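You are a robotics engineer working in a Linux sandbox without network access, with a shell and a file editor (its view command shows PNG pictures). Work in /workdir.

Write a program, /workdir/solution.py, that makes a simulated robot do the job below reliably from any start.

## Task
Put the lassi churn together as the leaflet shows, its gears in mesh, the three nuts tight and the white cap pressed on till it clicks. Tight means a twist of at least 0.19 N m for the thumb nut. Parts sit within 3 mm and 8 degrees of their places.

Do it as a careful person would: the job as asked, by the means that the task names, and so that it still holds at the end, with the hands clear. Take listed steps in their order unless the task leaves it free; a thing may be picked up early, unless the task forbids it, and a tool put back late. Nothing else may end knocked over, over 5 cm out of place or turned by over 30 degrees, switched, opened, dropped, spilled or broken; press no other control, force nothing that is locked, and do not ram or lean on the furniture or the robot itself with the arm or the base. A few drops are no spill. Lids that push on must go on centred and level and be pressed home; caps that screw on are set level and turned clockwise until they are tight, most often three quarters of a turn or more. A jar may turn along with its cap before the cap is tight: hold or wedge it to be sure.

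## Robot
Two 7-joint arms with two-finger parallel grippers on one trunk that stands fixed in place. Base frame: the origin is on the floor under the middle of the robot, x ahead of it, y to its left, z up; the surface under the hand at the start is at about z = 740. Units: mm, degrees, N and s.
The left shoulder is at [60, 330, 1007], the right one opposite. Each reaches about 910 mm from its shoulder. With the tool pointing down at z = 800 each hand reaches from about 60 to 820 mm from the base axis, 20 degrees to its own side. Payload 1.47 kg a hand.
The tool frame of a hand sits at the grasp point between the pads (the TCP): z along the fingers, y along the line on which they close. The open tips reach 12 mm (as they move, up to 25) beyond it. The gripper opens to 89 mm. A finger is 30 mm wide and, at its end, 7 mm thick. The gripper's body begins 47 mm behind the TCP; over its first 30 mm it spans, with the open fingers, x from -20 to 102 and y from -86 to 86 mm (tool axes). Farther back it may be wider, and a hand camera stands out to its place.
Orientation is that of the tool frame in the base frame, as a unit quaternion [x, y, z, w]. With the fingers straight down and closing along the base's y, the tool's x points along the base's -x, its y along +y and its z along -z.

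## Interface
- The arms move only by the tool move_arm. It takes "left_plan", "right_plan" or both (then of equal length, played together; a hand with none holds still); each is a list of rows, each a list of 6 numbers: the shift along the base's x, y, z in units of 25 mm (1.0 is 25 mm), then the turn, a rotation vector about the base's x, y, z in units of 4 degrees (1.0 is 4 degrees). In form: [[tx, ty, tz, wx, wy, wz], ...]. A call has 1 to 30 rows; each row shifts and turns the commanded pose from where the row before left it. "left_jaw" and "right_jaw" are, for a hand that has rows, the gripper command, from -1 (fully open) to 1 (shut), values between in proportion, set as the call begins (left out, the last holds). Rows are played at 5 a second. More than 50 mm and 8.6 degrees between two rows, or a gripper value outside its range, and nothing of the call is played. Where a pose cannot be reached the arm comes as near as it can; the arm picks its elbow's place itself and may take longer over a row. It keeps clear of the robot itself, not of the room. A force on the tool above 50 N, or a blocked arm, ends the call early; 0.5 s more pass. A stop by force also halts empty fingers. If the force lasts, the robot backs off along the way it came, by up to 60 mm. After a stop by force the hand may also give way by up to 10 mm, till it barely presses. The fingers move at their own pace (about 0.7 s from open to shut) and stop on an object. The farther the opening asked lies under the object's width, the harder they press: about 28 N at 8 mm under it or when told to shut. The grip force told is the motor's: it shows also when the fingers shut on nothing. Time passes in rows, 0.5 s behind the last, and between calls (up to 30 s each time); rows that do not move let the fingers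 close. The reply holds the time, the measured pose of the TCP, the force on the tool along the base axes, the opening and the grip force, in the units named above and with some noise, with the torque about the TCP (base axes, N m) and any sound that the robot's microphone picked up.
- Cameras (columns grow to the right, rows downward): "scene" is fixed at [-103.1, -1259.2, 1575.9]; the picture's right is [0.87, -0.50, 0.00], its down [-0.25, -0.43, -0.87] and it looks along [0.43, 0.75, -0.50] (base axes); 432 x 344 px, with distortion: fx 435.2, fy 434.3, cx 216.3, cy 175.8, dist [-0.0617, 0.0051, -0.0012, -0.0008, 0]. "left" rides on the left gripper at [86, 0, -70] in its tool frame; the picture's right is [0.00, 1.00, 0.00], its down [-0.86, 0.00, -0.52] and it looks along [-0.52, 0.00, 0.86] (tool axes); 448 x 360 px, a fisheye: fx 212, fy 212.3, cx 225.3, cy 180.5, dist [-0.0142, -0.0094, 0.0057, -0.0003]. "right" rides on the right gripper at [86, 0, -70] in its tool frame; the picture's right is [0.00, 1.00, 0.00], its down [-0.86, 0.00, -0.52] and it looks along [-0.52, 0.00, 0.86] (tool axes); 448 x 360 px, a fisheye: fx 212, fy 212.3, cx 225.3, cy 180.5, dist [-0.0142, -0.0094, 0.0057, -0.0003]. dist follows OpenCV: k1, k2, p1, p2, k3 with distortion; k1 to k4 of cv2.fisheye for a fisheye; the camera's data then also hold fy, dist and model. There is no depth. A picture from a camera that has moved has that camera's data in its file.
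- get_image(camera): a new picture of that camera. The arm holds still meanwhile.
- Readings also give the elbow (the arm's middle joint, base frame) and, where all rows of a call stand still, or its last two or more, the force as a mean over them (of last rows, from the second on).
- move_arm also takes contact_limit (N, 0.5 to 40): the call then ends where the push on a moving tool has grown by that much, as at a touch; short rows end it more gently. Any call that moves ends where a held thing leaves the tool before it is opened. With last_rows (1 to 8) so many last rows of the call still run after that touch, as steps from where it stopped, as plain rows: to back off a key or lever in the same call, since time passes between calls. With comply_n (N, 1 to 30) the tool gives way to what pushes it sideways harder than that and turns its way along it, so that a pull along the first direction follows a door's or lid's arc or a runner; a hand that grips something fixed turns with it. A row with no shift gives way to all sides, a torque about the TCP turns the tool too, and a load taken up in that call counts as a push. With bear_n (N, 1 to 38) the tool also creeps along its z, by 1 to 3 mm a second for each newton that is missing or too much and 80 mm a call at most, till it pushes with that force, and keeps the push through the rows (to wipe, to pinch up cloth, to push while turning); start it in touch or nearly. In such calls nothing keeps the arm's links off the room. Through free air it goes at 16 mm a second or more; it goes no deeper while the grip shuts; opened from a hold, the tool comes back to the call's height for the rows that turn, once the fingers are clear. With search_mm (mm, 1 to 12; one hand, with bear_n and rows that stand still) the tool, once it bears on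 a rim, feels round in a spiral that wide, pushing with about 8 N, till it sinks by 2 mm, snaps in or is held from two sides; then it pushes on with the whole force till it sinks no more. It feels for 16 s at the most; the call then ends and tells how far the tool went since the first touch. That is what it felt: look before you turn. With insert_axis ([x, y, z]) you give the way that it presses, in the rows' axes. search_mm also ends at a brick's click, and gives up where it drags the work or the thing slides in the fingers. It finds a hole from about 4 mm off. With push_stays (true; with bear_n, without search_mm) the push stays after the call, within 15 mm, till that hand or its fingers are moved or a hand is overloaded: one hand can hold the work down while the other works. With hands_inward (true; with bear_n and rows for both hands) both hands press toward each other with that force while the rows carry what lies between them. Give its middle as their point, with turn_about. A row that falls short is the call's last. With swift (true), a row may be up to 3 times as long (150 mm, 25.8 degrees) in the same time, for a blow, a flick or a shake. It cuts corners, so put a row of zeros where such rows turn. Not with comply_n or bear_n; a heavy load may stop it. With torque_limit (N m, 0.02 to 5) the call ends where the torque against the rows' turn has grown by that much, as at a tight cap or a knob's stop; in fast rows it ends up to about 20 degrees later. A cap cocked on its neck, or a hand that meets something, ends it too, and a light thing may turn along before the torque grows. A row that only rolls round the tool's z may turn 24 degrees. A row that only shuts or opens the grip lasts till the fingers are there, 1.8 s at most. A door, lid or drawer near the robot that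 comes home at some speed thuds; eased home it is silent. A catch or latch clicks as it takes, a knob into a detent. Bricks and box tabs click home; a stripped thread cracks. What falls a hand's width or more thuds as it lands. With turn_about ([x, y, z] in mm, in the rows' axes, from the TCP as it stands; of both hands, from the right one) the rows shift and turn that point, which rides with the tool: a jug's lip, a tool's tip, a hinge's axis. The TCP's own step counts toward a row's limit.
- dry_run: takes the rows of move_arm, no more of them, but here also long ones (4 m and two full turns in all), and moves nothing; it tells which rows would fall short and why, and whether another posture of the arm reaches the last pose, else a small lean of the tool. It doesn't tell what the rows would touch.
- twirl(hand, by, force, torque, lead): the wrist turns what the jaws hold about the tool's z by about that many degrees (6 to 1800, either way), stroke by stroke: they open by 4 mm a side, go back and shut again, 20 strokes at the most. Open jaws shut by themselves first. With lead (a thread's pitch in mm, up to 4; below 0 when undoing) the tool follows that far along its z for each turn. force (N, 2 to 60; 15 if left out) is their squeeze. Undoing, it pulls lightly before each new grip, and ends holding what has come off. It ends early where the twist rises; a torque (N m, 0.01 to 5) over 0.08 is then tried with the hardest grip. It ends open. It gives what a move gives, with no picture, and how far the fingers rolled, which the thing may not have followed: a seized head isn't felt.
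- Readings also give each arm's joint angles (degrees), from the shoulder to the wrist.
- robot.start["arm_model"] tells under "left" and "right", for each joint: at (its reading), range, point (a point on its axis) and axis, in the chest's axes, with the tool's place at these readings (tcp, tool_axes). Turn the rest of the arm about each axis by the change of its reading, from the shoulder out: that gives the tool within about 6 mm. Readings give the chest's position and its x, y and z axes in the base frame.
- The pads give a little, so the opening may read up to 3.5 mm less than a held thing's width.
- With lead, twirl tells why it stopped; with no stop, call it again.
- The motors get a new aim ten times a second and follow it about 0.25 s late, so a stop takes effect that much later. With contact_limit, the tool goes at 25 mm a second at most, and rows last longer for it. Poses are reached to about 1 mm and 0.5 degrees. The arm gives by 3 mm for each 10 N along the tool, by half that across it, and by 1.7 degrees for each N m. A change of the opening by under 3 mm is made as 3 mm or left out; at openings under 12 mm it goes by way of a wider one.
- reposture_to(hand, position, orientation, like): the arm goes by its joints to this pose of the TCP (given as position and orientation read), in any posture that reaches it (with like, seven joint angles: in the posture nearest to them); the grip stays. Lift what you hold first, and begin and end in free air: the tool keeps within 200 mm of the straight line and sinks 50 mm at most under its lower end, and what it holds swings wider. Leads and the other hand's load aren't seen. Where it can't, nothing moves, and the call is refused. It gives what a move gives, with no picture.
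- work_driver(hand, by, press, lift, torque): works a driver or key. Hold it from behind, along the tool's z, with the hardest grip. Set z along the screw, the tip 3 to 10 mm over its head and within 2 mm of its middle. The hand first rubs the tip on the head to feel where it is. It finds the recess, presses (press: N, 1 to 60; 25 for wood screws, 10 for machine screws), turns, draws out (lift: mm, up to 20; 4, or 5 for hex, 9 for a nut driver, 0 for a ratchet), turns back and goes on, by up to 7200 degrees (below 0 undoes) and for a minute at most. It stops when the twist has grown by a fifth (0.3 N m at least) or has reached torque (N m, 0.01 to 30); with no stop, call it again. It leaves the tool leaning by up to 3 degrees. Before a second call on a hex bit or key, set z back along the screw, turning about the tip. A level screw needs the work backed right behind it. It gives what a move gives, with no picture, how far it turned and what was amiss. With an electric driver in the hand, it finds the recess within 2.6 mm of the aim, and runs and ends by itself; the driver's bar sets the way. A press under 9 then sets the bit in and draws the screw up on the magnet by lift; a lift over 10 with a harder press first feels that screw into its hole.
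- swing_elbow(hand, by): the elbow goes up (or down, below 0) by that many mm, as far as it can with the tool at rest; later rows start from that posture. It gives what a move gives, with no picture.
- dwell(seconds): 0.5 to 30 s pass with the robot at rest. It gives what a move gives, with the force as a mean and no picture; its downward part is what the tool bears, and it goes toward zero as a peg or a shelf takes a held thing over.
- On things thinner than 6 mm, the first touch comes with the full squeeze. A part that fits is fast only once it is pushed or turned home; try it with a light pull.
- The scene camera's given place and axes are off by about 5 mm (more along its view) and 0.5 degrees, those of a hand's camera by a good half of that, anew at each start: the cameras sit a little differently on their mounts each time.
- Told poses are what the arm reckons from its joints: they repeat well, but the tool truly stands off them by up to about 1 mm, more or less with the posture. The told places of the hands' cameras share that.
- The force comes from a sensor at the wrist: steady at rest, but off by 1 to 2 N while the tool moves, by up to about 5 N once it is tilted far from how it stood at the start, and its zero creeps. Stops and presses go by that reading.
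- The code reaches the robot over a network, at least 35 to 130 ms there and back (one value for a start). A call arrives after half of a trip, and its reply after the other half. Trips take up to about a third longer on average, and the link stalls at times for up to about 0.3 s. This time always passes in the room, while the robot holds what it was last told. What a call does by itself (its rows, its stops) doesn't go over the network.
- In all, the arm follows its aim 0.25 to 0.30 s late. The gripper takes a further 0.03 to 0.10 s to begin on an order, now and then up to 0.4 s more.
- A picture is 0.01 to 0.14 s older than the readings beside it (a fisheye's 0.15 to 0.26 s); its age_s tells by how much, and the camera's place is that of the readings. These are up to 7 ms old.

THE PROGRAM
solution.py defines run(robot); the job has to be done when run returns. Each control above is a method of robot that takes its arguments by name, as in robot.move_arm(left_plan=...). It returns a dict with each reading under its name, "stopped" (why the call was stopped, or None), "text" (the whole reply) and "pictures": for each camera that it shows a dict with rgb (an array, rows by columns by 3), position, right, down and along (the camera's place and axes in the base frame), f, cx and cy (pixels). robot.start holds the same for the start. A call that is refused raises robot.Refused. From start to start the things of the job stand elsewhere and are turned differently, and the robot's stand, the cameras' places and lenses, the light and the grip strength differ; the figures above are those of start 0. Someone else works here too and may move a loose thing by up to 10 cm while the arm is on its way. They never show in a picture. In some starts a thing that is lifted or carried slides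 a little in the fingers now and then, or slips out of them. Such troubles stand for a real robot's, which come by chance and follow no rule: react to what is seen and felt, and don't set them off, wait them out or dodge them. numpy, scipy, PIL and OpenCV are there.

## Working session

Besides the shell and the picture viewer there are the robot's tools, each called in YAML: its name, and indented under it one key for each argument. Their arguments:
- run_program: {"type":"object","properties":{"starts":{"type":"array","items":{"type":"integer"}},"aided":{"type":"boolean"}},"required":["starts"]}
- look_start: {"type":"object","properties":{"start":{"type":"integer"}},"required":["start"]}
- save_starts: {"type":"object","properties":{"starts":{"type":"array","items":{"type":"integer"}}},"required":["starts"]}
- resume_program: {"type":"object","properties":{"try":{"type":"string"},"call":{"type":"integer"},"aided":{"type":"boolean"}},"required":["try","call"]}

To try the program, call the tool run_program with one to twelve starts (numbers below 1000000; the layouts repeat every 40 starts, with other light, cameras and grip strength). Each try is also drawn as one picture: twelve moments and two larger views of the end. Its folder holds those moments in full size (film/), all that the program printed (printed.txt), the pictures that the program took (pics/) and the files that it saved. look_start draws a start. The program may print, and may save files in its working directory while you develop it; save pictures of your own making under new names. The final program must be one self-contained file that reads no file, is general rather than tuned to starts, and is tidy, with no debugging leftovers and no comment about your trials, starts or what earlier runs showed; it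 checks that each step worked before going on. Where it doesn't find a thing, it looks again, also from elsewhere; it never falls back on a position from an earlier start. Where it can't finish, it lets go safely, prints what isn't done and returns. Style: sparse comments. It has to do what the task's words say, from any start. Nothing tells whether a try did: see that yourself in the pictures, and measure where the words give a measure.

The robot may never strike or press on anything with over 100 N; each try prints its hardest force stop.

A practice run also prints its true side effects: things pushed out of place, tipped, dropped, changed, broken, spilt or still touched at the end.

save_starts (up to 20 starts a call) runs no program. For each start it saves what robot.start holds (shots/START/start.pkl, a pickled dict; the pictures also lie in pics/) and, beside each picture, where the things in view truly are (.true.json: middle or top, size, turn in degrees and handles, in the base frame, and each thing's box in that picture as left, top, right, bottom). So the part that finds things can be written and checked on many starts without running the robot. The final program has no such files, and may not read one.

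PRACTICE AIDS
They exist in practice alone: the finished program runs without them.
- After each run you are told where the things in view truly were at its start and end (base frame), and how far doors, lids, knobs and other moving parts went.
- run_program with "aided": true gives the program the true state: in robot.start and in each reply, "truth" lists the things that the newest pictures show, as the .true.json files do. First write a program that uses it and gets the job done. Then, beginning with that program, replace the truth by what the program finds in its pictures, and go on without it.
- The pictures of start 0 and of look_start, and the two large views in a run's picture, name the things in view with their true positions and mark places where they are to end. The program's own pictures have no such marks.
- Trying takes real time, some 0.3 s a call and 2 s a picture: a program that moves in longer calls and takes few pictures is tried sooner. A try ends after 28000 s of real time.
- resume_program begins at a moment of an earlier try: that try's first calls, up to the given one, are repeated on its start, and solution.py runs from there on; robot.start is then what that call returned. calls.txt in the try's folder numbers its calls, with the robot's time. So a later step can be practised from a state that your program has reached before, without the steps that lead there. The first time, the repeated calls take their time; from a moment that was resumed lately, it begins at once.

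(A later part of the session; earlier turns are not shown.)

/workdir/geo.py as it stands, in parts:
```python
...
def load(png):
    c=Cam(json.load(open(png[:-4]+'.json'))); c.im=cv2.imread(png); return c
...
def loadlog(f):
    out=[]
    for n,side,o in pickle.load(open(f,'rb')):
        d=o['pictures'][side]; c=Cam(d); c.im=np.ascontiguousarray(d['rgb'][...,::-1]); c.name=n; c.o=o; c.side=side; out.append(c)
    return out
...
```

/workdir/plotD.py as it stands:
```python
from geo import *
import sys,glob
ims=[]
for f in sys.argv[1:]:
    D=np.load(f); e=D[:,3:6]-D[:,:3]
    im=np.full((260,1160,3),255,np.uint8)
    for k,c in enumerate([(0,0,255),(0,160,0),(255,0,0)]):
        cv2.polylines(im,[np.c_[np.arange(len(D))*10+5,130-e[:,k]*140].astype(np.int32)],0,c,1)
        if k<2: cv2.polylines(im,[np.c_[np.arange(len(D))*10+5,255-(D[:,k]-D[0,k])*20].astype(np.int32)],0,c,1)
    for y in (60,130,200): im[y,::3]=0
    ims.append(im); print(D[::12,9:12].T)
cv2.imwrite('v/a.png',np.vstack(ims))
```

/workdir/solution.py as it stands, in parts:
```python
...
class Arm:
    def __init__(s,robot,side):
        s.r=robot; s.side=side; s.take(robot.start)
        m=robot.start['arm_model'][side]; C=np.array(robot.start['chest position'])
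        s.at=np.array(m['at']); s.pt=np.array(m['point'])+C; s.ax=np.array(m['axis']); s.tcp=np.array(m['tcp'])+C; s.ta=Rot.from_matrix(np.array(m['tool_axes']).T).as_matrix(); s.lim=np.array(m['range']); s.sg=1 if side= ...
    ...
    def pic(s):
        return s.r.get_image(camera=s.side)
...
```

run_program:
  starts: [32,1]

```text
start 32: the program ran to its end; ended at 158 s after 110 calls; force stops 0; side effects: none; picture: runs/008_start32/film.png
truly, at the start (base frame, mm): churn pot middle [597.0, -2.0, 788.0], turned -90.0 degrees; whisk shaft middle [660.0, -170.0, 801.0], turned -90.0 degrees; whisk star middle [731.0, -275.0, 747.0], turned 44.0 degrees; whisk star middle [735.0, -386.0, 747.0], turned 145.0 degrees; whisk sleeve middle [394.0, -230.0, 758.0], turned -9.0 degrees; gear deck middle [601.0, 314.0, 772.0], turned -91.0 degrees; small gear middle [500.0, -168.0, 757.0], turned 83.0 degrees; middle gear middle [580.0, -250.0, 757.0], turned -90.0 degrees; large gear middle [573.0, -319.0, 776.0], turned -86.0 degrees; cover spacer middle [481.0, -244.0, 758.0], turned 23.0 degrees; cover spacer middle [510.0, -379.0, 758.0], turned 82.0 degrees; cover spacer middle [403.0, -380.0, 758.0], turned 90.0 degrees; gear cover middle [398.0, 340.0, 765.0], turned -120.0 degrees; churn crank middle [413.0, 56.0, 756.0], turned 83.0 degrees; thumb nut middle [386.0, -120.0, 749.0], turned -72.0 degrees; thumb nut middle [448.0, -127.0, 757.0], turned -116.0 degrees
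truly, at the end (base frame, mm): churn pot middle [597.0, -2.0, 788.0], turned -90.0 degrees; whisk shaft middle [660.0, -170.0, 801.0], turned -90.0 degrees; whisk star middle [731.0, -275.0, 747.0], turned 44.0 degrees; whisk star middle [735.0, -386.0, 747.0], turned 145.0 degrees; whisk sleeve middle [394.0, -230.0, 758.0], turned -9.0 degrees; gear deck middle [601.0, 314.0, 772.0], turned -91.0 degrees; small gear middle [500.0, -168.0, 757.0], turned 83.0 degrees; middle gear middle [580.0, -250.0, 757.0], turned -90.0 degrees; large gear middle [573.0, -319.0, 776.0], turned -86.0 degrees; cover spacer middle [481.0, -244.0, 758.0], turned 23.0 degrees; cover spacer middle [510.0, -379.0, 758.0], turned 82.0 degrees; cover spacer middle [403.0, -380.0, 758.0], turned 90.0 degrees; gear cover middle [398.0, 340.0, 765.0], turned -120.0 degrees; churn crank middle [413.0, 56.0, 756.0], turned 83.0 degrees; thumb nut middle [386.0, -120.0, 749.0], turned -72.0 degrees; thumb nut middle [448.0, -127.0, 757.0], turned -116.0 degrees
jump [-0.8  0.4  0.2] [-0.08 -0.08  0.  ] [ -12.  -25.    0.  136.   -0.   69. -102.] [ 3. -0. -2.  0. -1.  0.  1.] 1.7 None
jump [ 0.3 -0.2  0.3] [-0.01  0.16 -0.02] [ 32.  23.   0.  87.  -0.  69. 112.] [ 1.  0. -1. -0.  1.  0. -0.] 7.4 None
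90.50554585456848

start 1: the program ran to its end; ended at 153 s after 110 calls; force stops 0; side effects: none; picture: runs/008_start1/film.png
truly, at the start (base frame, mm): churn pot middle [613.0, -33.0, 788.0], turned 17.0 degrees; whisk shaft middle [710.0, -220.0, 801.0], turned -90.0 degrees; whisk star middle [770.0, -302.0, 753.0], turned -114.0 degrees; whisk star middle [758.0, -417.0, 756.0], turned 13.0 degrees; whisk sleeve middle [505.0, -424.0, 758.0], turned 131.0 degrees; gear deck middle [656.0, 250.0, 772.0], turned -88.0 degrees; small gear middle [644.0, -215.0, 757.0], turned -78.0 degrees; middle gear middle [630.0, -300.0, 757.0], turned -90.0 degrees; large gear middle [626.0, -384.0, 776.0], turned 22.0 degrees; cover spacer middle [457.0, -236.0, 758.0], turned -5.0 degrees; cover spacer middle [493.0, -368.0, 758.0], turned 77.0 degrees; cover spacer middle [446.0, -397.0, 758.0], turned -78.0 degrees; gear cover middle [492.0, 243.0, 763.0], turned 3.0 degrees; churn crank middle [483.0, 139.0, 769.0], turned 3.0 degrees; thumb nut middle [429.0, -164.0, 747.0], turned -95.0 degrees; thumb nut middle [569.0, -455.0, 757.0], turned -69.0 degrees
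truly, at the end (base frame, mm): churn pot middle [613.0, -33.0, 788.0], turned 17.0 degrees; whisk shaft middle [710.0, -220.0, 801.0], turned -90.0 degrees; whisk star middle [770.0, -302.0, 753.0], turned -114.0 degrees; whisk star middle [758.0, -417.0, 756.0], turned 13.0 degrees; whisk sleeve middle [505.0, -424.0, 758.0], turned 131.0 degrees; gear deck middle [656.0, 250.0, 772.0], turned -88.0 degrees; small gear middle [644.0, -215.0, 757.0], turned -78.0 degrees; middle gear middle [630.0, -300.0, 757.0], turned -90.0 degrees; large gear middle [626.0, -384.0, 776.0], turned 22.0 degrees; cover spacer middle [457.0, -236.0, 758.0], turned -5.0 degrees; cover spacer middle [493.0, -368.0, 758.0], turned 77.0 degrees; cover spacer middle [446.0, -397.0, 758.0], turned -78.0 degrees; gear cover middle [492.0, 243.0, 763.0], turned 3.0 degrees; churn crank middle [483.0, 139.0, 769.0], turned 3.0 degrees; thumb nut middle [429.0, -164.0, 747.0], turned -95.0 degrees; thumb nut middle [569.0, -455.0, 757.0], turned -69.0 degrees
jump [-0.4  0.2 -0.1] [-0.16 -0.16  0.  ] [ -12.  -25.    0.  136.    0.   69. -102.] [ 1. -0. -1.  0. -0. -0.  0.] 1.9 None
jump [-0.2  0.3 -1.2] [ 0.16  0.01 -0.18] [ 32.  23.   0.  87.   0.  69. 112.] [ 0.  0. -0.  0.  0. -0. -0.] 4.5 None
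87.58279323577881
```

```bash
cd /workdir; python3 plotD.py $(ls -d runs/*/D.npy | tail -2); ls -l --time-style=full-iso runs/*/D.npy | tail -2
```

```text
[[32.1 32.1 32.2 32.3 32.3 32.3 32.4 32.5 32.4]
 [23.4 23.5 23.5 23.5 23.7 23.8 23.8 23.8 24.3]
 [-0.4 -0.4 -0.5 -0.5 -0.5 -0.6 -0.6 -0.7 -0.7]]
[[32.7 32.7 32.8 32.9 32.9 32.9 32.9 33.  33. ]
 [23.5 23.6 23.6 23.6 23.7 23.8 23.8 23.8 24.4]
 [-1.2 -1.2 -1.2 -1.2 -1.2 -1.3 -1.3 -1.3 -1.4]]
-rw-r--r-- 1 agent agent 13952 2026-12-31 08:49:37.621063467 +0000 runs/008_start1/D.npy
-rw-r--r-- 1 agent agent 13952 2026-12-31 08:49:40.543808502 +0000 runs/008_start32/D.npy
```

View /workdir/v/a.png

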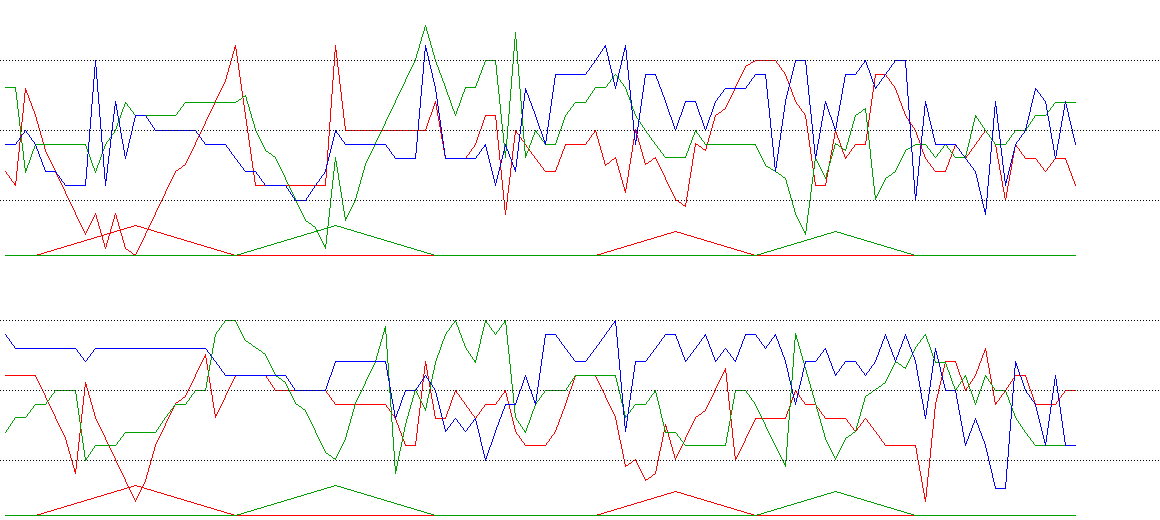

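```bash
cd /workdir
cat > src/a_geom.py <<'E'
"""Assembles the lassi churn: shaft, whisk, deck, gears, spacers, cover, nuts, crank and cap.

Poses are 4 x 4 matrices in the base frame; lengths are in mm and angles in degrees.
"""
import itertools

import cv2
import numpy as np
from scipy import ndimage
from scipy.spatial.transform import Rotation

UP = np.array([0.0, 0.0, 1.0])


# ---------------------------------------------------------------- geometry

def unit(v):
    return v / (np.linalg.norm(v, axis=-1, keepdims=True) + 1e-12)


def wrap(angle, period=360.0):
    return (angle + period / 2) % period - period / 2


def polar(angle, radius=1.0):
    a = np.radians(angle)
    return np.stack([radius * np.cos(a), radius * np.sin(a), 0 * a * radius], axis=-1)


def bearing(v):
    return np.degrees(np.arctan2(v[1], v[0]))


def shift(x=0.0, y=0.0, z=0.0):
    pose = np.eye(4)
    pose[:3, 3] = x, y, z
    return pose


def turn(x=0.0, y=0.0, z=0.0):
    pose = np.eye(4)
    pose[:3, :3] = cv2.Rodrigues(np.radians([x, y, z]))[0]
    return pose


def inverse(pose):
    back = np.eye(4)
    back[:3, :3] = pose[:3, :3].T
    back[:3, 3] = -pose[:3, 3] @ pose[:3, :3]
    return back


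def apply(pose, points):
    return np.asarray(points, float) @ pose[:3, :3].T + pose[:3, 3]


def nudged(pose, step):
    """The pose shifted by step[:3] and turned about its own origin by step[3:]."""
    new = turn(*step[3:]) @ pose
    new[:3, 3] = pose[:3, 3] + step[:3]
    return new


def between(start, end):
    """The step that nudges start into end."""
    spin = Rotation.from_matrix(end[:3, :3] @ start[:3, :3].T).as_rotvec(degrees=True)
    return np.r_[end[:3, 3] - start[:3, 3], spin]


def yaw_of(pose):
    return np.degrees(np.arctan2(pose[1, 0] - pose[0, 1], pose[0, 0] + pose[1, 1]))


def tilt_of(pose):
    return np.degrees(np.arccos(np.clip(pose[2, 2], -1, 1)))


def level(pose):
    return shift(*pose[:3, 3]) @ turn(z=yaw_of(pose))


def apart(a, b):
    """Level distance between two points."""
    return float(np.hypot(a[0] - b[0], a[1] - b[1]))


def box_span(origin, rays, low, high):
    """Ray parameters at which rays enter and leave a box."""
    rays = np.where(abs(rays) < 1e-9, 1e-9, rays)
    a, b = (low - origin) / rays, (high - origin) / rays
    return np.minimum(a, b).max(axis=-1), np.maximum(a, b).min(axis=-1)


def box_distance(points, low, high):
    over = np.maximum(low - points, points - high)
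    return np.linalg.norm(np.maximum(over, 0), axis=-1) + np.minimum(over.max(axis=-1), 0)


E
cat > src/b_shape.py <<'E'
# ---------------------------------------------------------------- solid models

class Prism:
    """A counter-clockwise outline drawn out from height z0 to z1."""

    def __init__(self, outline, z0, z1, bevel=0.0, plain=True):
        self.outline = np.array(outline, float)[:, :2]
        self.z0, self.z1, self.bevel = z0, z1, bevel
        self.plain = plain  # has the part's own colour
        self.circle = None

    def rim(self, pitch):
        """Evenly spaced points on the outline, and its direction at them."""
        sides = np.roll(self.outline, -1, axis=0) - self.outline
        ends = np.r_[0, np.cumsum(np.linalg.norm(sides, axis=1))]
        count = max(16, int(ends[-1] / pitch))
        along = (np.arange(count) + 0.5) * ends[-1] / count
        k = np.searchsorted(ends, along) - 1
        return self.outline[k] + unit(sides[k]) * (along - ends[k])[:, None], unit(sides[k])

    def corners(self):
        sides = unit(np.roll(self.outline, -1, axis=0) - self.outline)
        return self.outline[(sides * np.roll(sides, 1, axis=0)).sum(axis=1) < 0.7]


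def disc(radius, z0, z1, at=(0, 0), **more):
    prism = Prism(polar(np.linspace(0, 360, int(32 + radius), endpoint=False), radius)[:, :2] + at[:2], z0, z1, **more)
    prism.circle = np.array(at[:2], float), radius
    return prism


def block(length, width, z0, z1, at=(0, 0), **more):
    return Prism(np.array([[1, 1], [-1, 1], [-1, -1], [1, -1]]) * [length / 2, width / 2] + at[:2], z0, z1, **more)


def plate(circles, z0, z1, **more):
    points = np.vstack([polar(np.arange(0, 360, 4.0), r)[:, :2] + at[:2] for at, r in circles])
    return Prism(cv2.convexHull(points.astype(np.float32))[:, 0], z0, z1, **more)


def lifted(points, z):
    return np.c_[points, np.broadcast_to(z, len(points))]


class Shape:
    """Prisms with bores, kept as edge samples and as a map of the heights between which they are solid."""
    SKIN = 0.3

    def __init__(self, solids, bores=(), pitch=1.3):
        self.solids, self.bores, self.pitch = solids, bores, pitch
        corners = np.vstack([lifted(s.outline, z) for s in solids for z in (s.z0, s.z1)])
        self.low, self.high = corners.min(axis=0) - 1, corners.max(axis=0) + 1
        self.middle = (self.low + self.high) / 2
        self.radius = np.linalg.norm(corners - self.middle, axis=1).max()
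        self.cell = 0.15 if self.radius < 60 else 0.3
        self._map_heights()
        self._sample_edges()
        self.cloud = np.vstack([lifted(s.rim(3.0)[0], z) for s in solids
                                for z in np.linspace(s.z0, s.z1, 2 + int((s.z1 - s.z0) / 6))])

    def _footprint(self, prism, grow):
        size = np.ceil((self.high - self.low)[:2] / self.cell).astype(int) + 1
        mask = np.zeros(size[::-1], np.uint8)
        cv2.fillPoly(mask, [np.round((prism.outline - self.low[:2]) / self.cell * 16).astype(np.int32)], 1, shift=4)
        kernel = cv2.getStructuringElement(cv2.MORPH_ELLIPSE, (2 * round(self.SKIN / self.cell) + 1,) * 2)
        return (cv2.dilate if grow else cv2.erode)(mask, kernel).T > 0

    def _map_heights(self):
        masks = [self._footprint(s, False) for s in self.solids]
        self.floor = np.min([np.where(m, s.z0, 1e3) for m, s in zip(masks, self.solids)], axis=0)
        self.roof = np.max([np.where(m, s.z1, -1e3) for m, s in zip(masks, self.solids)], axis=0)
        for bore in self.bores:
            mask = self._footprint(bore, True)
            from_above = mask & (self.roof <= bore.z1 + 0.01)
            self.roof[from_above] = np.minimum(self.roof[from_above], bore.z0)
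            self.floor[mask & ~from_above] = bore.z1

    def contains(self, points):
        i = np.clip(((points[..., 0] - self.low[0]) / self.cell + 0.5).astype(int), 0, self.roof.shape[0] - 1)
        j = np.clip(((points[..., 1] - self.low[1]) / self.cell + 0.5).astype(int), 0, self.roof.shape[1] - 1)
        return (points[..., 2] < self.roof[i, j] - self.SKIN) & (points[..., 2] > self.floor[i, j] + self.SKIN)

    def _sample_edges(self):
        rows = []
        for prism, sense in [(s, 1) for s in self.solids] + [(b, -1) for b in self.bores]:
            rim, along = prism.rim(self.pitch)
            out = sense * along[:, ::-1] * [1, -1]
            for z, up in (prism.z0, -1), (prism.z1, 1):
                around = [self.contains(lifted(rim + side * out, z + rise)) for side in (-0.7, 0.7) for rise in (-0.6, 0.6)]
                real = np.sum(around, axis=0) % 2 == 1
                points = lifted(rim - prism.bevel * out, z - up * prism.bevel)
                rows.append(lifted(np.c_[points, lifted(along, 0)], prism.plain)[real])
            for corner in prism.corners():
                rows.append(np.array([[*corner, z, 0, 0, 1, prism.plain] for z in self._heights(prism)]).reshape(-1, 7))
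        self.fixed_edges = np.vstack(rows)

    def _heights(self, prism):
        return np.arange(prism.z0 + 1.2, prism.z1 - 1.0, self.pitch)

    def hit(self, eye, points, beyond=False):
        """Which of the sight lines to these points pass through the solid, before the point or also beyond it."""
        rays = unit(points - eye)
        near, far = box_span(eye, rays, self.low, self.high)
        near = np.maximum(near, 0)
        if not beyond:
            far = np.minimum(far, np.linalg.norm(points - eye, axis=1) - 1.0)
        result = far > near
        if result.any():
            near, far, rays = near[result], far[result], rays[result]
            steps = np.linspace(0, 1, int(np.clip((far - near).max() / 0.8, 3, 110)))
            depth = near[:, None] + (far - near)[:, None] * steps
            result[result] = self.contains(eye + rays[:, None] * depth[..., None]).any(axis=1)
        return result

    def edges(self, eye):
        """Edge points seen from eye, their directions, and the side (+1, -1) on which the part ends there, else 0."""
        rows = [self.fixed_edges]
        for prism in self.solids:
            if prism.circle and apart(eye, prism.circle[0]) > 1.05 * prism.circle[1]:
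                at, radius = prism.circle
                half = np.degrees(np.arccos(radius / apart(eye, at)))
                for side in polar(bearing(eye[:2] - at) + np.array([-half, half]), radius)[:, :2] + at:
                    rows.append(np.array([[*side, z, 0, 0, 1, prism.plain] for z in self._heights(prism)]).reshape(-1, 7))
        rows = np.vstack(rows)
        across = np.cross(unit(rows[:, :3] - eye), rows[:, 3:6])
        keep = (np.linalg.norm(across, axis=1) > 0.3) & ~self.hit(eye, rows[:, :3])
        rows, across = rows[keep], 1.2 * unit(across[keep])
        left, right = (self.hit(eye, rows[:, :3] + s * across, True) for s in (-1, 1))
        return rows[:, :3], rows[:, 3:6], (left * 1.0 - right) * rows[:, 6]


E
cat > src/c_parts.py <<'E'
def toothed(count, height):
    pitch_radius = 1.5 * count
    flank = [(pitch_radius - 3.75, 2.1), (pitch_radius - 0.4, 2.1), (pitch_radius + 2.7, 0.8)]
    tooth = np.array([(r, -w, 0) for r, w in flank] + [(r, w, 0) for r, w in flank[::-1]])
    return Prism(np.vstack([apply(turn(z=360 * k / count), tooth) for k in range(count)]), 0, height)


EAR = 96.0
STUDS = np.array([[-38, 35, 0], [58, 50, 0], [20, -50, 0.0]])
LARGE_PIN, MIDDLE_PIN, SPOUT = np.array([[50, 0, 0], [17, 28, 0], [-48, -30, 0.0]])
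SHAPES = {
    'sleeve': Shape([disc(11, 0, 16, bevel=0.3)], [disc(6.2, 0, 16, bevel=0.3)]),
    'spacer': Shape([disc(8, 0, 16, bevel=0.3)], [disc(4.5, 0, 16, bevel=0.3)]),
    'nut': Shape([disc(12.3, 4, 14), disc(8, 0, 4)], [disc(4.2, 0, 14, bevel=0.4)]),
    'cap': Shape([disc(9, 0, 16, bevel=0.6)]),
    'star': Shape([disc(13, 0, 14), block(58, 7, 1, 13), block(7, 58, 1, 13)], [block(8.8, 8.8, 0, 14)]),
    'small gear': Shape([toothed(10, 9), disc(10, 9, 14)], [block(8.8, 8.8, 0, 14)]),
    'middle gear': Shape([toothed(12, 9), disc(10, 9, 14)], [disc(4.4, 0, 14)]),
    'large gear': Shape([toothed(18, 9), disc(8, 9, 30), block(9, 9, 30, 42), disc(3, 42, 51)]),
}


E
cat > src/d_view.py <<'E'
# ---------------------------------------------------------------- the hand's shape

CAMERA_PLACE = np.array([86.0, 0.0, -70.0])


def tip_reach(opening):
    """How far the finger tips stand beyond the TCP."""
    return np.sqrt(55.0 ** 2 - (opening / 2 - 9) ** 2) - 30.0


def finger_boxes(opening):
    tip, inner = tip_reach(opening), opening / 2
    boxes = []
    for thick, start, end in (8, tip - 10, tip), (11, tip - 26, tip - 10), (15, tip - 42, tip - 26), (30, -47, tip - 42):
        boxes.append(((-15, inner, start), (15, inner + thick, end)))
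        boxes.append(((-15, -inner - thick, start), (15, -inner, end)))
    return np.array(boxes, float)


def body_boxes(opening):
    half = 62 + 0.27 * opening
    return np.array([((-20, -half, -77), (20, half, -36)), ((-38, -55, -150), (38, 55, -47)),
                     ((-48, -48, -290), (48, 48, -150)), ((68, -22, -95), (104, 22, -58)),
                     ((38, -12, -135), (85, 12, -85)), ((-72, -25, -140), (-38, 25, -85))], float)


# ---------------------------------------------------------------- pictures

class Camera:
    """What is learnt about one camera: how it really sits on its mount, and its colour cast."""

    def __init__(self):
        self.mount = np.eye(4)
        self.gain = np.ones(3, np.float32)


class View:
    """One fisheye picture, taken with the hand at pose `hand` and its fingers `opening` apart."""

    def __init__(self, picture, camera, hand, opening):
        self.camera, self.hand, self.opening = camera, hand, opening
        self.told = shift(*picture['position'])
        axes = np.array([picture['right'], picture['down'], picture['along']]).T
        self.told[:3, :3] = Rotation.from_matrix(axes).as_matrix()
        self.focal = np.array([picture['f'], picture['fy']])
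        self.centre = np.array([picture['cx'], picture['cy']])
        self.lens = np.r_[picture['dist'][3::-1], 1.0]
        self.rgb = cv2.GaussianBlur(np.asarray(picture['rgb'], np.float32), (0, 0), 0.6)
        r, g, b = np.moveaxis(np.log(self.rgb + 40), 2, 0)
        self.tones = np.dstack([(r + g + b) / 3, r - g, (r + g) / 2 - b])

    @property
    def pose(self):
        return self.told @ self.camera.mount

    def to_pixels(self, local):
        side = np.hypot(local[..., 0], local[..., 1]) + 1e-9
        angle = np.minimum(np.arctan2(side, local[..., 2]), 1.6)
        return local[..., :2] * (angle * np.polyval(self.lens, angle ** 2) / side)[..., None] * self.focal + self.centre

    def project(self, points):
        return self.to_pixels(apply(inverse(self.pose), points))

    def rays(self, pixels):
        flat = (np.asarray(pixels, float) - self.centre) / self.focal
        angle = seen = np.linalg.norm(flat, axis=-1, keepdims=True) + 1e-9
        for _ in range(5):
            angle = seen / np.polyval(self.lens, angle ** 2)
        return np.concatenate([flat / seen * np.sin(angle), np.cos(angle)], axis=-1) @ self.pose[:3, :3].T

    def on_plane(self, pixels, z):
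        eye, rays = self.pose[:3, 3], self.rays(pixels)
        return eye + rays * (z - eye[2]) / np.minimum(rays[..., 2:], -1e-3)

    def shows(self, points, others=(), margin=1.0):
        """Which points are in the picture and hidden neither by the hand nor by the other parts."""
        pixels = self.project(points)
        seen = (pixels > 3).all(axis=1) & (pixels < np.array(self.rgb.shape[1::-1]) - 4).all(axis=1)
        seen &= np.linalg.norm((pixels - self.centre) / self.focal, axis=1) < 1.03
        to_hand = inverse(self.hand)
        eye = apply(to_hand, self.pose[:3, 3])
        rays = apply(to_hand, points) - eye
        for low, high in np.r_[finger_boxes(self.opening), body_boxes(self.opening)[:2]]:
            near, far = box_span(eye, rays, low - margin, high + margin)
            seen &= (near > far) | (near > 1) | (far < 0)
        for other in others:
            back = inverse(other.pose)
            seen[seen] = ~other.shape.hit(apply(back, self.pose[:3, 3]), apply(back, points[seen]))
        return seen


def sample(image, pixels):
    return cv2.remap(image, pixels.astype(np.float32), None, cv2.INTER_CUBIC, borderMode=cv2.BORDER_REPLICATE)


# ---------------------------------------------------------------- fitting models to pictures

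class Outline:
    """The edges of a shape that one view can see, to be matched with those in its picture."""

    def __init__(self, shape, pose, view, colour=None, others=()):
        points, directions, sides = shape.edges(apply(inverse(pose), view.pose[:3, 3]))
        seen = view.shows(apply(pose, points), others)
        self.points, self.directions, self.sides = points[seen], directions[seen], sides[seen]
        self.share = seen.mean() if len(seen) else 0.0
        self.view = view
        self.mask = view.mask(colour) if colour else None

    def match(self, pose, reach):
        """Looks across each edge for the picture's edge, `reach` mm to either side."""
        view = self.view
        to_camera = inverse(view.pose) @ pose
        local = apply(to_camera, self.points)
        pixels = view.to_pixels(local)
        along = unit(view.to_pixels(apply(to_camera, self.points + 0.1 * self.directions)) - pixels)
        self.normals = along[:, ::-1] * [-1, 1]
        self.spread = max(1.0, reach * view.focal[0] / np.linalg.norm(local, axis=1).mean())
        offsets = np.arange(-np.ceil(3 * self.spread) - 2, np.ceil(3 * self.spread) + 2.5) / 2
        grid = pixels[:, None] + offsets[:, None] * self.normals[:, None]
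        profile = (sample(view.tones, grid - 0.6 * along[:, None]) + sample(view.tones, grid + 0.6 * along[:, None])) / 2
        slope = np.linalg.norm(profile[:, 2:] - profile[:, :-2], axis=2)
        merit = slope / (slope + 0.05)
        if self.mask is not None:
            step = 1.5 * self.sides[:, None, None] * self.normals[:, None]
            drop = np.clip(sample(self.mask, grid - step) - sample(self.mask, grid + step), -0.2, 0.8)
            merit *= np.where(self.sides[:, None] == 0, 0.7, 0.3 + drop)
        before, here, after = slope[:, :-2], slope[:, 1:-1], slope[:, 2:]
        peak = (here >= before) & (here > after)
        place = offsets[2:-2] + 0.25 * (after - before) / np.maximum(2 * here - before - after, 1e-6) * peak
        merit = merit[:, 1:-1] * peak
        best = np.arange(len(pixels)), np.argmax(merit * np.exp(-0.5 * (place / self.spread) ** 2), axis=1)
        self.merit = merit[best]
        self.targets = pixels + place[best][:, None] * self.normals

    def misses(self, pose):
        return ((self.targets - self.view.project(apply(pose, self.points))) * self.normals).sum(axis=1)

    def equations(self, pose):
        """Weighted misses, and their slopes for nudges of the part and of the camera on its mount."""
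        view, camera = self.view, self.view.pose
        world = apply(pose, self.points)
        local = apply(inverse(camera), world)
        pixels = view.to_pixels(local[:, None] + np.r_[np.zeros((1, 3)), 0.01 * np.eye(3)])
        miss = ((self.targets - pixels[:, 0]) * self.normals).sum(axis=1)
        slope = ((pixels[:, 1:] - pixels[:, :1]) * self.normals[:, None]).sum(axis=2) / 0.01
        in_world = slope @ camera[:3, :3].T
        weight = np.sqrt(self.merit / (1 + (miss / (0.5 * self.spread)) ** 2)) / self.spread
        slopes = np.c_[in_world, np.radians(np.cross(world - pose[:3, 3], in_world)), -slope, -np.radians(np.cross(local, slope))]
        return slopes * weight[:, None], miss * weight

    def agreement(self, pose):
        self.match(pose, 0.5)
        return self.merit * np.exp(-0.5 * (self.misses(pose) / (0.8 * self.spread)) ** 2)


def fit(shape, pose, views, slack, colour=None, others=(), reaches=(3, 1.5, 0.7), expected=None):
    """Refines a pose, kept near `expected` within the six deviations `slack`. Returns it and how well it agrees."""
    expected = pose if expected is None else expected
    stiffness = np.diag(1 / np.square(slack))
    outlines = []
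    for reach in reaches:
        outlines = [o for o in (Outline(shape, pose, v, colour, others) for v in views) if len(o.points) > 10]
        for _ in range(3):
            normal, pull = stiffness.copy(), stiffness @ between(pose, expected)
            for outline in outlines:
                outline.match(pose, reach)
                slopes, miss = outline.equations(pose)
                normal += slopes[:, :6].T @ slopes[:, :6]
                pull += slopes[:, :6].T @ miss
            pose = nudged(pose, np.linalg.solve(normal, pull))
    return pose, float(np.concatenate([o.agreement(pose) for o in outlines]).mean()) if outlines else 0.0


def calibrate(camera, views, parts, slacks, reaches):
    """Finds how the camera sits on its mount, together with the poses of the parts in its views."""
    stiffness = np.diag(1 / np.square(np.r_[[3.0] * 3, [0.3] * 3, np.ravel(slacks)]))
    expected = [np.eye(4)] + [part.pose for part in parts]
    for reach in reaches:
        outlines = [(k, Outline(part.shape, part.pose, view, part.colour)) for k, part in enumerate(parts) for view in views]
        for _ in range(3):
            now = [camera.mount] + [part.pose for part in parts]
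            normal, pull = stiffness.copy(), stiffness @ np.concatenate([between(a, b) for a, b in zip(now, expected)])
            for k, outline in outlines:
                if len(outline.points) > 10:
                    outline.match(parts[k].pose, reach)
                    slopes, miss = outline.equations(parts[k].pose)
                    index = np.r_[6 * k + 6:6 * k + 12, 0:6]
                    normal[np.ix_(index, index)] += slopes.T @ slopes
                    pull[index] += slopes.T @ miss
            steps = np.linalg.solve(normal, pull).reshape(-1, 6)
            camera.mount = camera.mount @ nudged(np.eye(4), steps[0])
            for part, step in zip(parts, steps[1:]):
                part.pose = nudged(part.pose, step)


E
cat > dev.py <<'E'
# dev helpers: loads src/[a-z]_*.py into this namespace
import glob,pickle,json,sys,time
for _f in sorted(glob.glob('/workdir/src/[a-y]_*.py')): exec(compile(open(_f).read(),_f,'exec'))
np.set_printoptions(precision=2,suppress=True,linewidth=170)
NOM=shift(86,0,-70); _a=np.arcsin(0.5173); NOM[:3,:3]=np.array([[0,1,0],[-np.cos(_a),0,-np.sin(_a)],[-np.sin(_a),0,np.cos(_a)]]).T
def mkview(pic,cam,opening=89):
    v=View(pic,cam,None,opening); v.hand=v.told@inverse(NOM); v.raw=np.asarray(pic['rgb']); return v
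def loadlog(f,cams):
    out=[]
    for n,side,o in pickle.load(open(f,'rb')):
        v=mkview(o['pictures'][side],cams[side]); v.name=n; v.side=side; out.append(v)
    return out
class P:
    def __init__(s,shape,pose,colour=None): s.shape,s.pose,s.colour=shape,pose,colour
def show(v,parts=(),at=None,half=None,n=300,gain=1.0,img=None,label='',others=()):
    "crop round `at` with the model edges dotted in"
    if at is None: at=apply(parts[0].pose,parts[0].shape.middle)
    if half is None: half=parts[0].shape.radius*1.1+2
    at=np.array(at,float); c=v.project(at[None])[0]; h=half*212/np.linalg.norm(at-v.pose[:3,3]); s=n/(2*h)
    M=np.array([[-s,0,n/2+s*c[0]],[0,-s,n/2+s*c[1]]])
    src=getattr(v,'raw',v.rgb)[...,::-1] if img is None else img
    im=cv2.warpAffine(np.clip(src.astype('f')*gain,0,255).astype(np.uint8),M,(n,n),flags=cv2.INTER_CUBIC)
    for p in parts:
        o=Outline(p.shape,p.pose,v,None,others)
        if len(o.points):
            for q,sd in zip(v.project(apply(p.pose,o.points))@M[:,:2].T+M[:,2],o.sides):
                cv2.circle(im,tuple(int(x) for x in np.round(q*4)),4,(0,255,255) if sd else (255,0,255),-1,cv2.LINE_AA,2)
    if label: cv2.putText(im,str(label),(2,12),0,0.42,(0,0,0),3); cv2.putText(im,str(label),(2,12),0,0.42,(255,255,255),1)
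    return im
def grid(ims,cols,f='v/a.jpg'):
    ims=list(ims); ims+=[np.zeros_like(ims[0])]*(-len(ims)%cols)
    cv2.imwrite(f,np.vstack([np.hstack(ims[i:i+cols]) for i in range(0,len(ims),cols)]),[cv2.IMWRITE_JPEG_QUALITY,88])
E
cat > cad1.py <<'E'
from dev import *
cams=dict(left=Camera(),right=Camera())
V=loadlog('runs/005_start32/log.pkl',cams)
T={'sleeve':(394,-230,750,0),'small gear':(500,-168.5,750,83),'middle gear':(580,-250,750,-90),'large gear':(573,-319,750,-86),'spacer':(481,-244,750,0),'nut':(448,-127,750,0),'cap':(471,-327,750,0),'star':(731,-275,740,44)}
parts={n:P(SHAPES[n],shift(*t[:3])@turn(z=t[3])) for n,t in T.items()}
R=[v for v in V if v.side=='right']
t=time.time()
calibrate(cams['right'],R[:4],list(parts.values()),[[1,1,.01,.01,.01,3]]*8,(5,3,2,1))
print(between(np.eye(4),cams['right'].mount),time.time()-t)
calibrate(cams['right'],R,list(parts.values()),[[1,1,.01,.01,.01,3]]*8,(2,1,.6))
print(between(np.eye(4),cams['right'].mount),time.time()-t)
ims=[]
for n,p in parts.items():
    print(n,p.pose[:3,3],round(yaw_of(p.pose),1))
    for v in R:
        if v.name==n.split()[0]:
            q,s=fit(p.shape,p.pose,[v],[3,3,.01,.01,.01,3],reaches=(1,.6)); print('    ',between(p.pose,q)[[0,1,5]],round(s,2))
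            ims.append(show(v,[p],gain=1.4))
grid(ims,5)
pickle.dump((cams['right'].mount,{n:p.pose for n,p in parts.items()}),open('cad1.pkl','wb'))
E
python3 cad1.py
```

```text
[ 2.19 -0.41  1.76 -0.34 -0.07  0.01] 0.7547047138214111
[ 2.88 -1.02  2.35 -0.46 -0.24  0.06] 3.8814926147460938
sleeve [ 394.91 -229.09  750.  ] -0.0
     [ 0.2  -0.31  0.06] 0.25
     [-0.01  0.01  0.  ] 0.28
small gear [ 499.08 -168.55  750.  ] 83.1
     [-0.13  0.08 -0.63] 0.23
     [-1.5   0.06 -0.48] 0.56
middle gear [ 580.67 -251.92  750.  ] -90.5
     [-0.14  0.3  -0.63] 0.26
     [ 0.56 -0.14 -0.1 ] 0.29
large gear [ 571.24 -318.81  750.  ] -85.8
     [ 0.11 -0.51 -0.86] 0.22
     [-0.86 -0.56 -0.08] 0.38
     [-0.49 -0.72 -0.68] 0.39
spacer [ 479.84 -242.72  750.  ] 0.0
     [-0.43 -0.27  0.07] 0.29
     [-0.41 -0.16  0.11] 0.33
nut [ 446.68 -126.73  750.  ] -0.2
     [-0.33  0.1  -0.02] 0.26
     [-1.54 -0.62 -0.19] 0.62
     [-0.23 -0.24 -0.1 ] 0.58
cap [ 470.87 -325.75  750.  ] 0.0
     [0.34 0.28 0.02] 0.13
     [-0.31  0.04 -0.03] 0.17
     [-0.69  0.29 -0.01] 0.18
star [ 731.46 -273.72  740.  ] 43.5
     [-0.11 -0.34  0.27] 0.21
     [-0.64  0.45  0.16] 0.24
```

View /workdir/v/a.jpg

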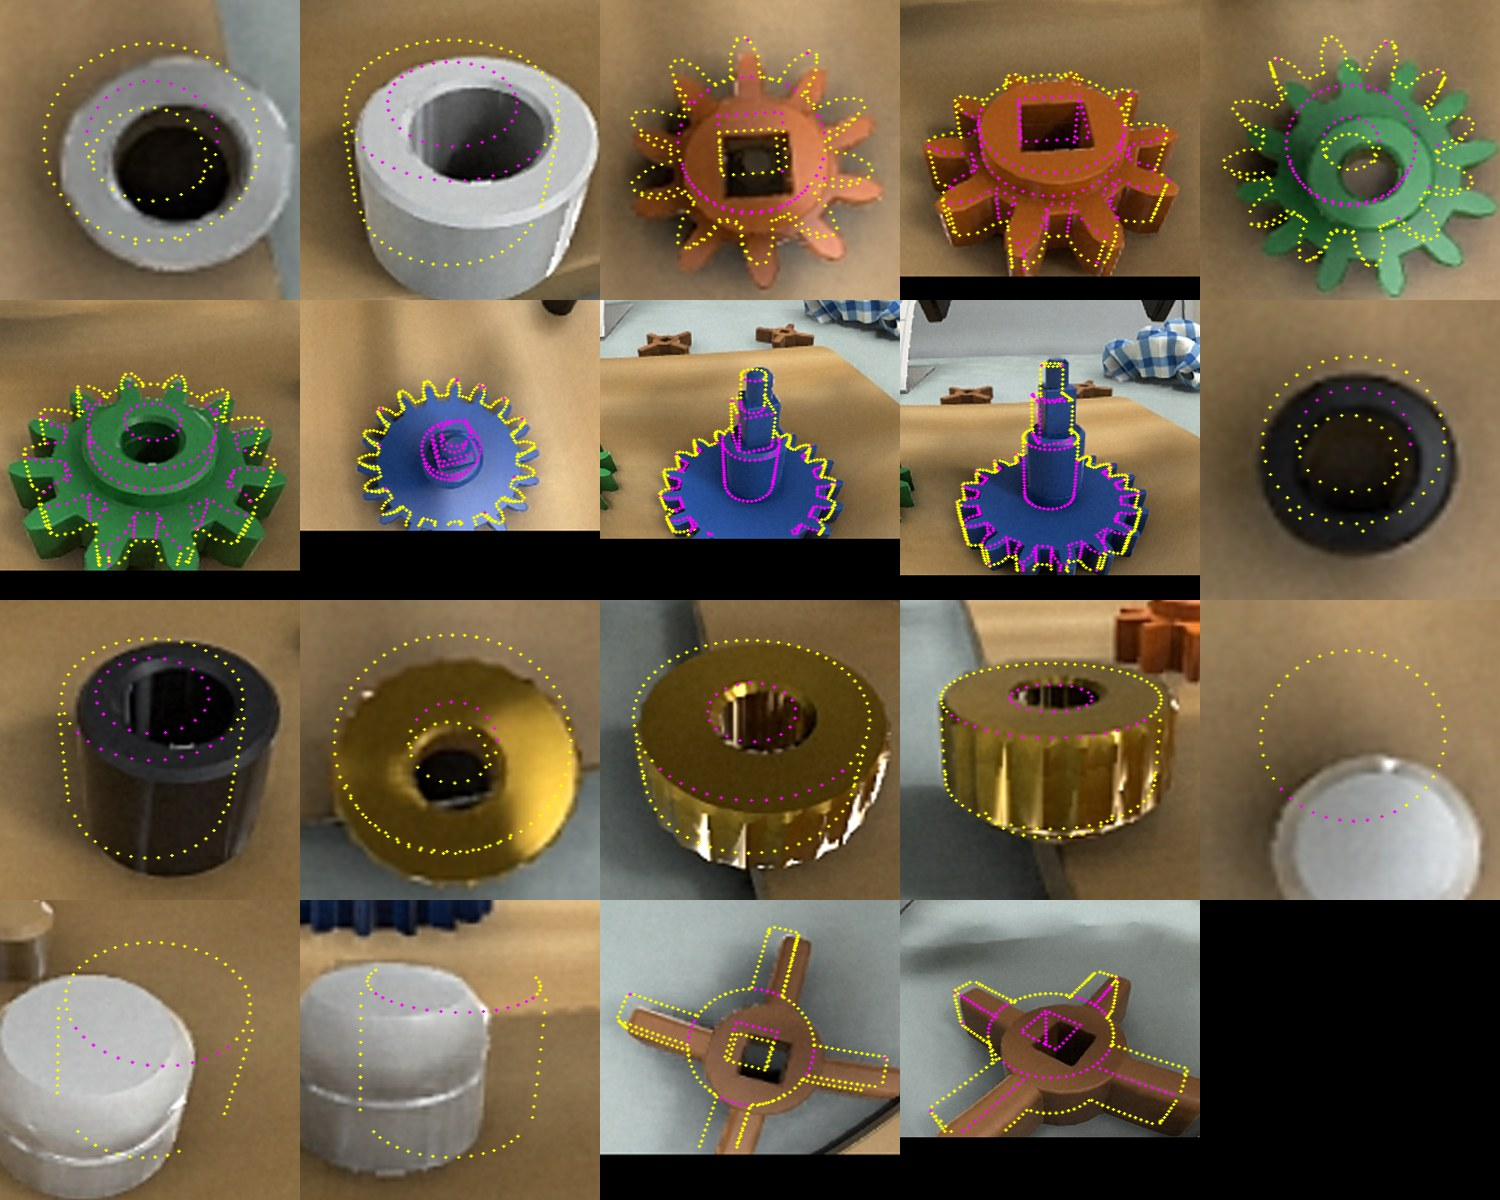

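```bash
cd /workdir; cat >> dev.py <<'E'
def sift_ba(cam,V):
    from scipy.optimize import least_squares
    S=cv2.SIFT_create(contrastThreshold=0.02); F=[]
    for v in V:
        g=cv2.resize(cv2.cvtColor(v.raw,cv2.COLOR_RGB2GRAY),None,fx=2,fy=2,interpolation=cv2.INTER_CUBIC)
        m=np.zeros_like(g); m[:430]=1
        k,d=S.detectAndCompute(g,m); F.append(((np.array([x.pt for x in k])-0.75)/2,d))
    A=[]
    for i,j in itertools.combinations(range(len(V)),2):
        if np.linalg.norm(V[i].told[:3,3]-V[j].told[:3,3])<15: continue
        M=[a for a,b in cv2.BFMatcher().knnMatch(F[i][1],F[j][1],k=2) if a.distance<.75*b.distance]
        if len(M)>5: A.append((i,j,F[i][0][[m.queryIdx for m in M]],F[j][0][[m.trainIdx for m in M]]))
    def res(x):
        cam.mount=nudged(np.eye(4),x); r=[]
        for i,j,a,b in A:
            ra,rb=V[i].rays(a),V[j].rays(b); t=unit(V[i].pose[:3,3]-V[j].pose[:3,3])
            r.append(212*(unit(np.cross(t,ra))*rb).sum(1))
        return np.r_[np.concatenate(r),x/[3,3,3,.3,.3,.3]*.3]
    x=np.zeros(6)
    for s in (4,1.5,.5): x=least_squares(res,x,loss='cauchy',f_scale=s).x
    r=res(x); print('sift',x,len(r),(abs(r)<1).sum())
E
python3 - <<'E'
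s=open('cad1.py').read()
s=s.replace("calibrate(cams['right'],R[:4],list(parts.values()),[[1,1,.01,.01,.01,3]]*8,(5,3,2,1))","""sift_ba(cams['right'],R)
for p in parts.values():
    p.pose=max((fit(p.shape,shift(x,y)@p.pose,R[:4],[9,9,.01,.01,.01,3],reaches=(2,1)) for x in (-3,0,3) for y in (-3,0,3)),key=lambda a:a[1])[0]
calibrate(cams['right'],R[:4],list(parts.values()),[[3,3,.01,.01,.01,3]]*8,(2,1,1))""")
open('cad1.py','w').write(s)
E
python3 cad1.py
```

```text
sift [ 4.13 -0.28  6.33 -0.22  0.42  0.16] 15460 1945
[ 3.77  0.49  3.4  -0.26  0.36  0.13] 29.963147163391113
[ 4.09 -0.54  5.54 -0.31  0.26  0.15] 32.80574560165405
sleeve [ 392.84 -229.13  750.  ] -0.2
     [1.31 0.6  0.01] 0.5
     [-0.42  0.01 -0.04] 0.57
small gear [ 500.28 -166.62  750.  ] 83.1
     [ 0.26 -1.01 -0.35] 0.6
     [-0.01 -0.69 -0.21] 0.61
middle gear [ 580.88 -249.1   750.  ] -89.9
     [-0.67  0.   -0.11] 0.63
     [-1.11 -0.2  -0.31] 0.49
large gear [ 573.65 -319.07  750.  ] -85.8
     [-0.49  0.89  0.12] 0.6
     [-1.05  0.2  -0.08] 0.48
     [-0.51  0.2   0.06] 0.44
spacer [ 480.91 -243.17  750.  ] 0.6
     [ 0.29  0.44 -0.13] 0.5
     [ 0.01 -0.19 -0.02] 0.54
nut [ 447.54 -124.99  750.  ] 0.5
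     [ 0.95 -0.88 -0.09] 0.68
     [ 0.39 -1.23 -0.16] 0.67
     [ 1.7  -0.84 -0.08] 0.57
cap [ 466.71 -322.58  750.  ] 0.1
     [-0.05 -0.02  0.01] 0.13
     [0.11 0.31 0.05] 0.19
     [1.2  0.34 0.05] 0.22
star [ 734.27 -274.36  740.  ] 43.9
     [-0.46  0.49 -0.44] 0.21
     [-0.36 -0.    0.78] 0.23
```

View /workdir/v/a.jpg

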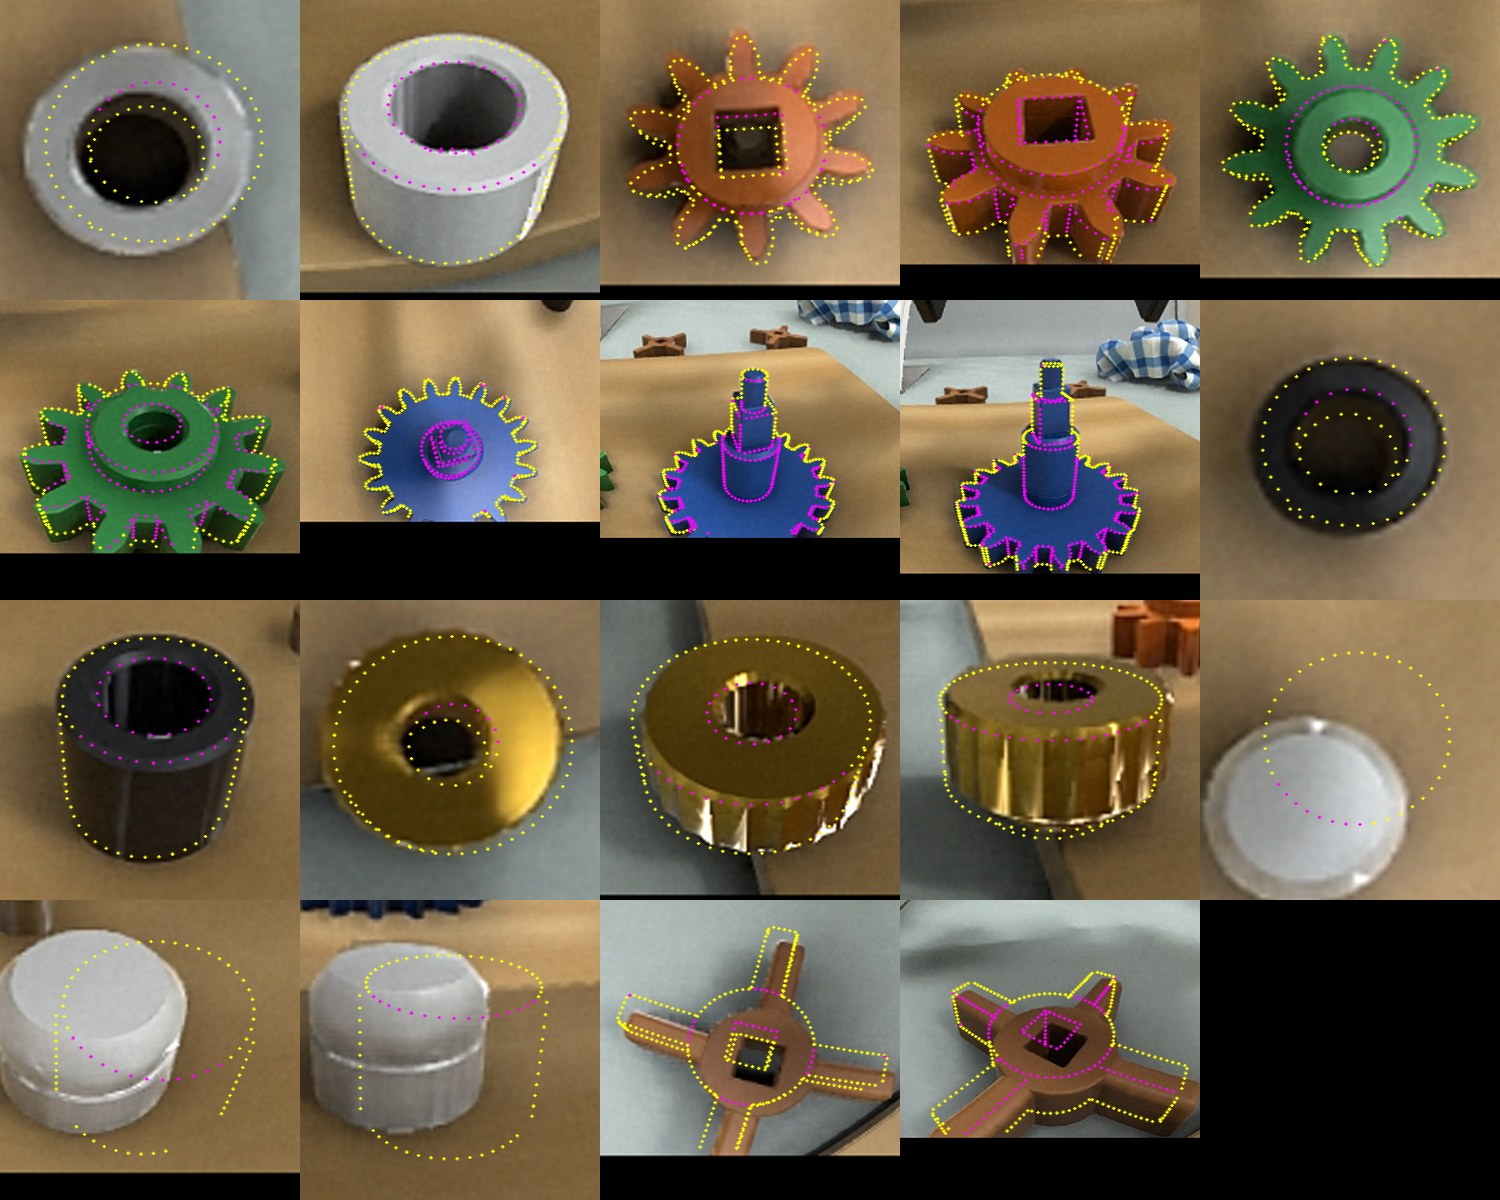

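```bash
cd /workdir; python3 - <<'E'
s=open('src/d_view.py').read()
s=s.replace("merit = slope / (slope + 0.05)","merit = slope ** 2 / (slope ** 2 + 0.03 ** 2) * (0.6 + 0.4 * slope / (slope + 0.1))")
s=s.replace("np.arange(-np.ceil(3 * self.spread) - 2, np.ceil(3 * self.spread) + 2.5)","np.arange(-np.ceil(4 * self.spread) - 2, np.ceil(4 * self.spread) + 2.5)")
s=s.replace("(miss / (0.5 * self.spread))","(miss / (0.7 * self.spread))")
open('src/d_view.py','w').write(s)
E
cat > cad2.py <<'E'
from dev import *
cams=dict(left=Camera(),right=Camera())
V=loadlog('runs/005_start32/log.pkl',cams); W=loadlog('runs/007_start32/log.pkl',cams)
L=[v for v in V[25:41]+W if v.side=='left']
sift_ba(cams['left'],L); pickle.dump(cams['left'].mount,open('cad2.pkl','wb'))
def ortho(v,pose,z,half,s=3):
    g=(np.arange(2*half*s)/s-half); X,Y=np.meshgrid(g,-g)
    im=cv2.remap(np.ascontiguousarray(v.raw[...,::-1]),v.project(apply(pose,np.dstack([X,Y,X*0+z]))).astype('f'),None,cv2.INTER_CUBIC)
    for k in range(-(half//20)*20,half,20):
        im[(half-k)*s-1,::4]=(0,255,255); im[::4,(half+k)*s]=(0,255,255)
        cv2.putText(im,str(k),((half+k)*s,10),0,.35,(255,255,255)); cv2.putText(im,str(k),(0,(half-k)*s),0,.35,(255,255,255))
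    return im
a=ortho(V[25],shift(601,314)@turn(z=-91),760,110)
b=ortho(V[32],shift(398,340)@turn(z=-120),762,110)
c=ortho(V[38],shift(413,56)@turn(z=83),748,55,6)[220:440]
d=ortho(V[39],shift(413,56,756)@turn(z=83)@turn(x=90),0,55,6)[220-40:440]
cv2.imwrite('v/a.jpg',np.vstack([np.hstack([a,b]),np.hstack([np.vstack([c,c[:40]*0]),d])]))
E
python3 cad2.py
```

```text
sift [-0.89  0.85  1.65 -0.25  0.42 -0.14] 21154 2633
```

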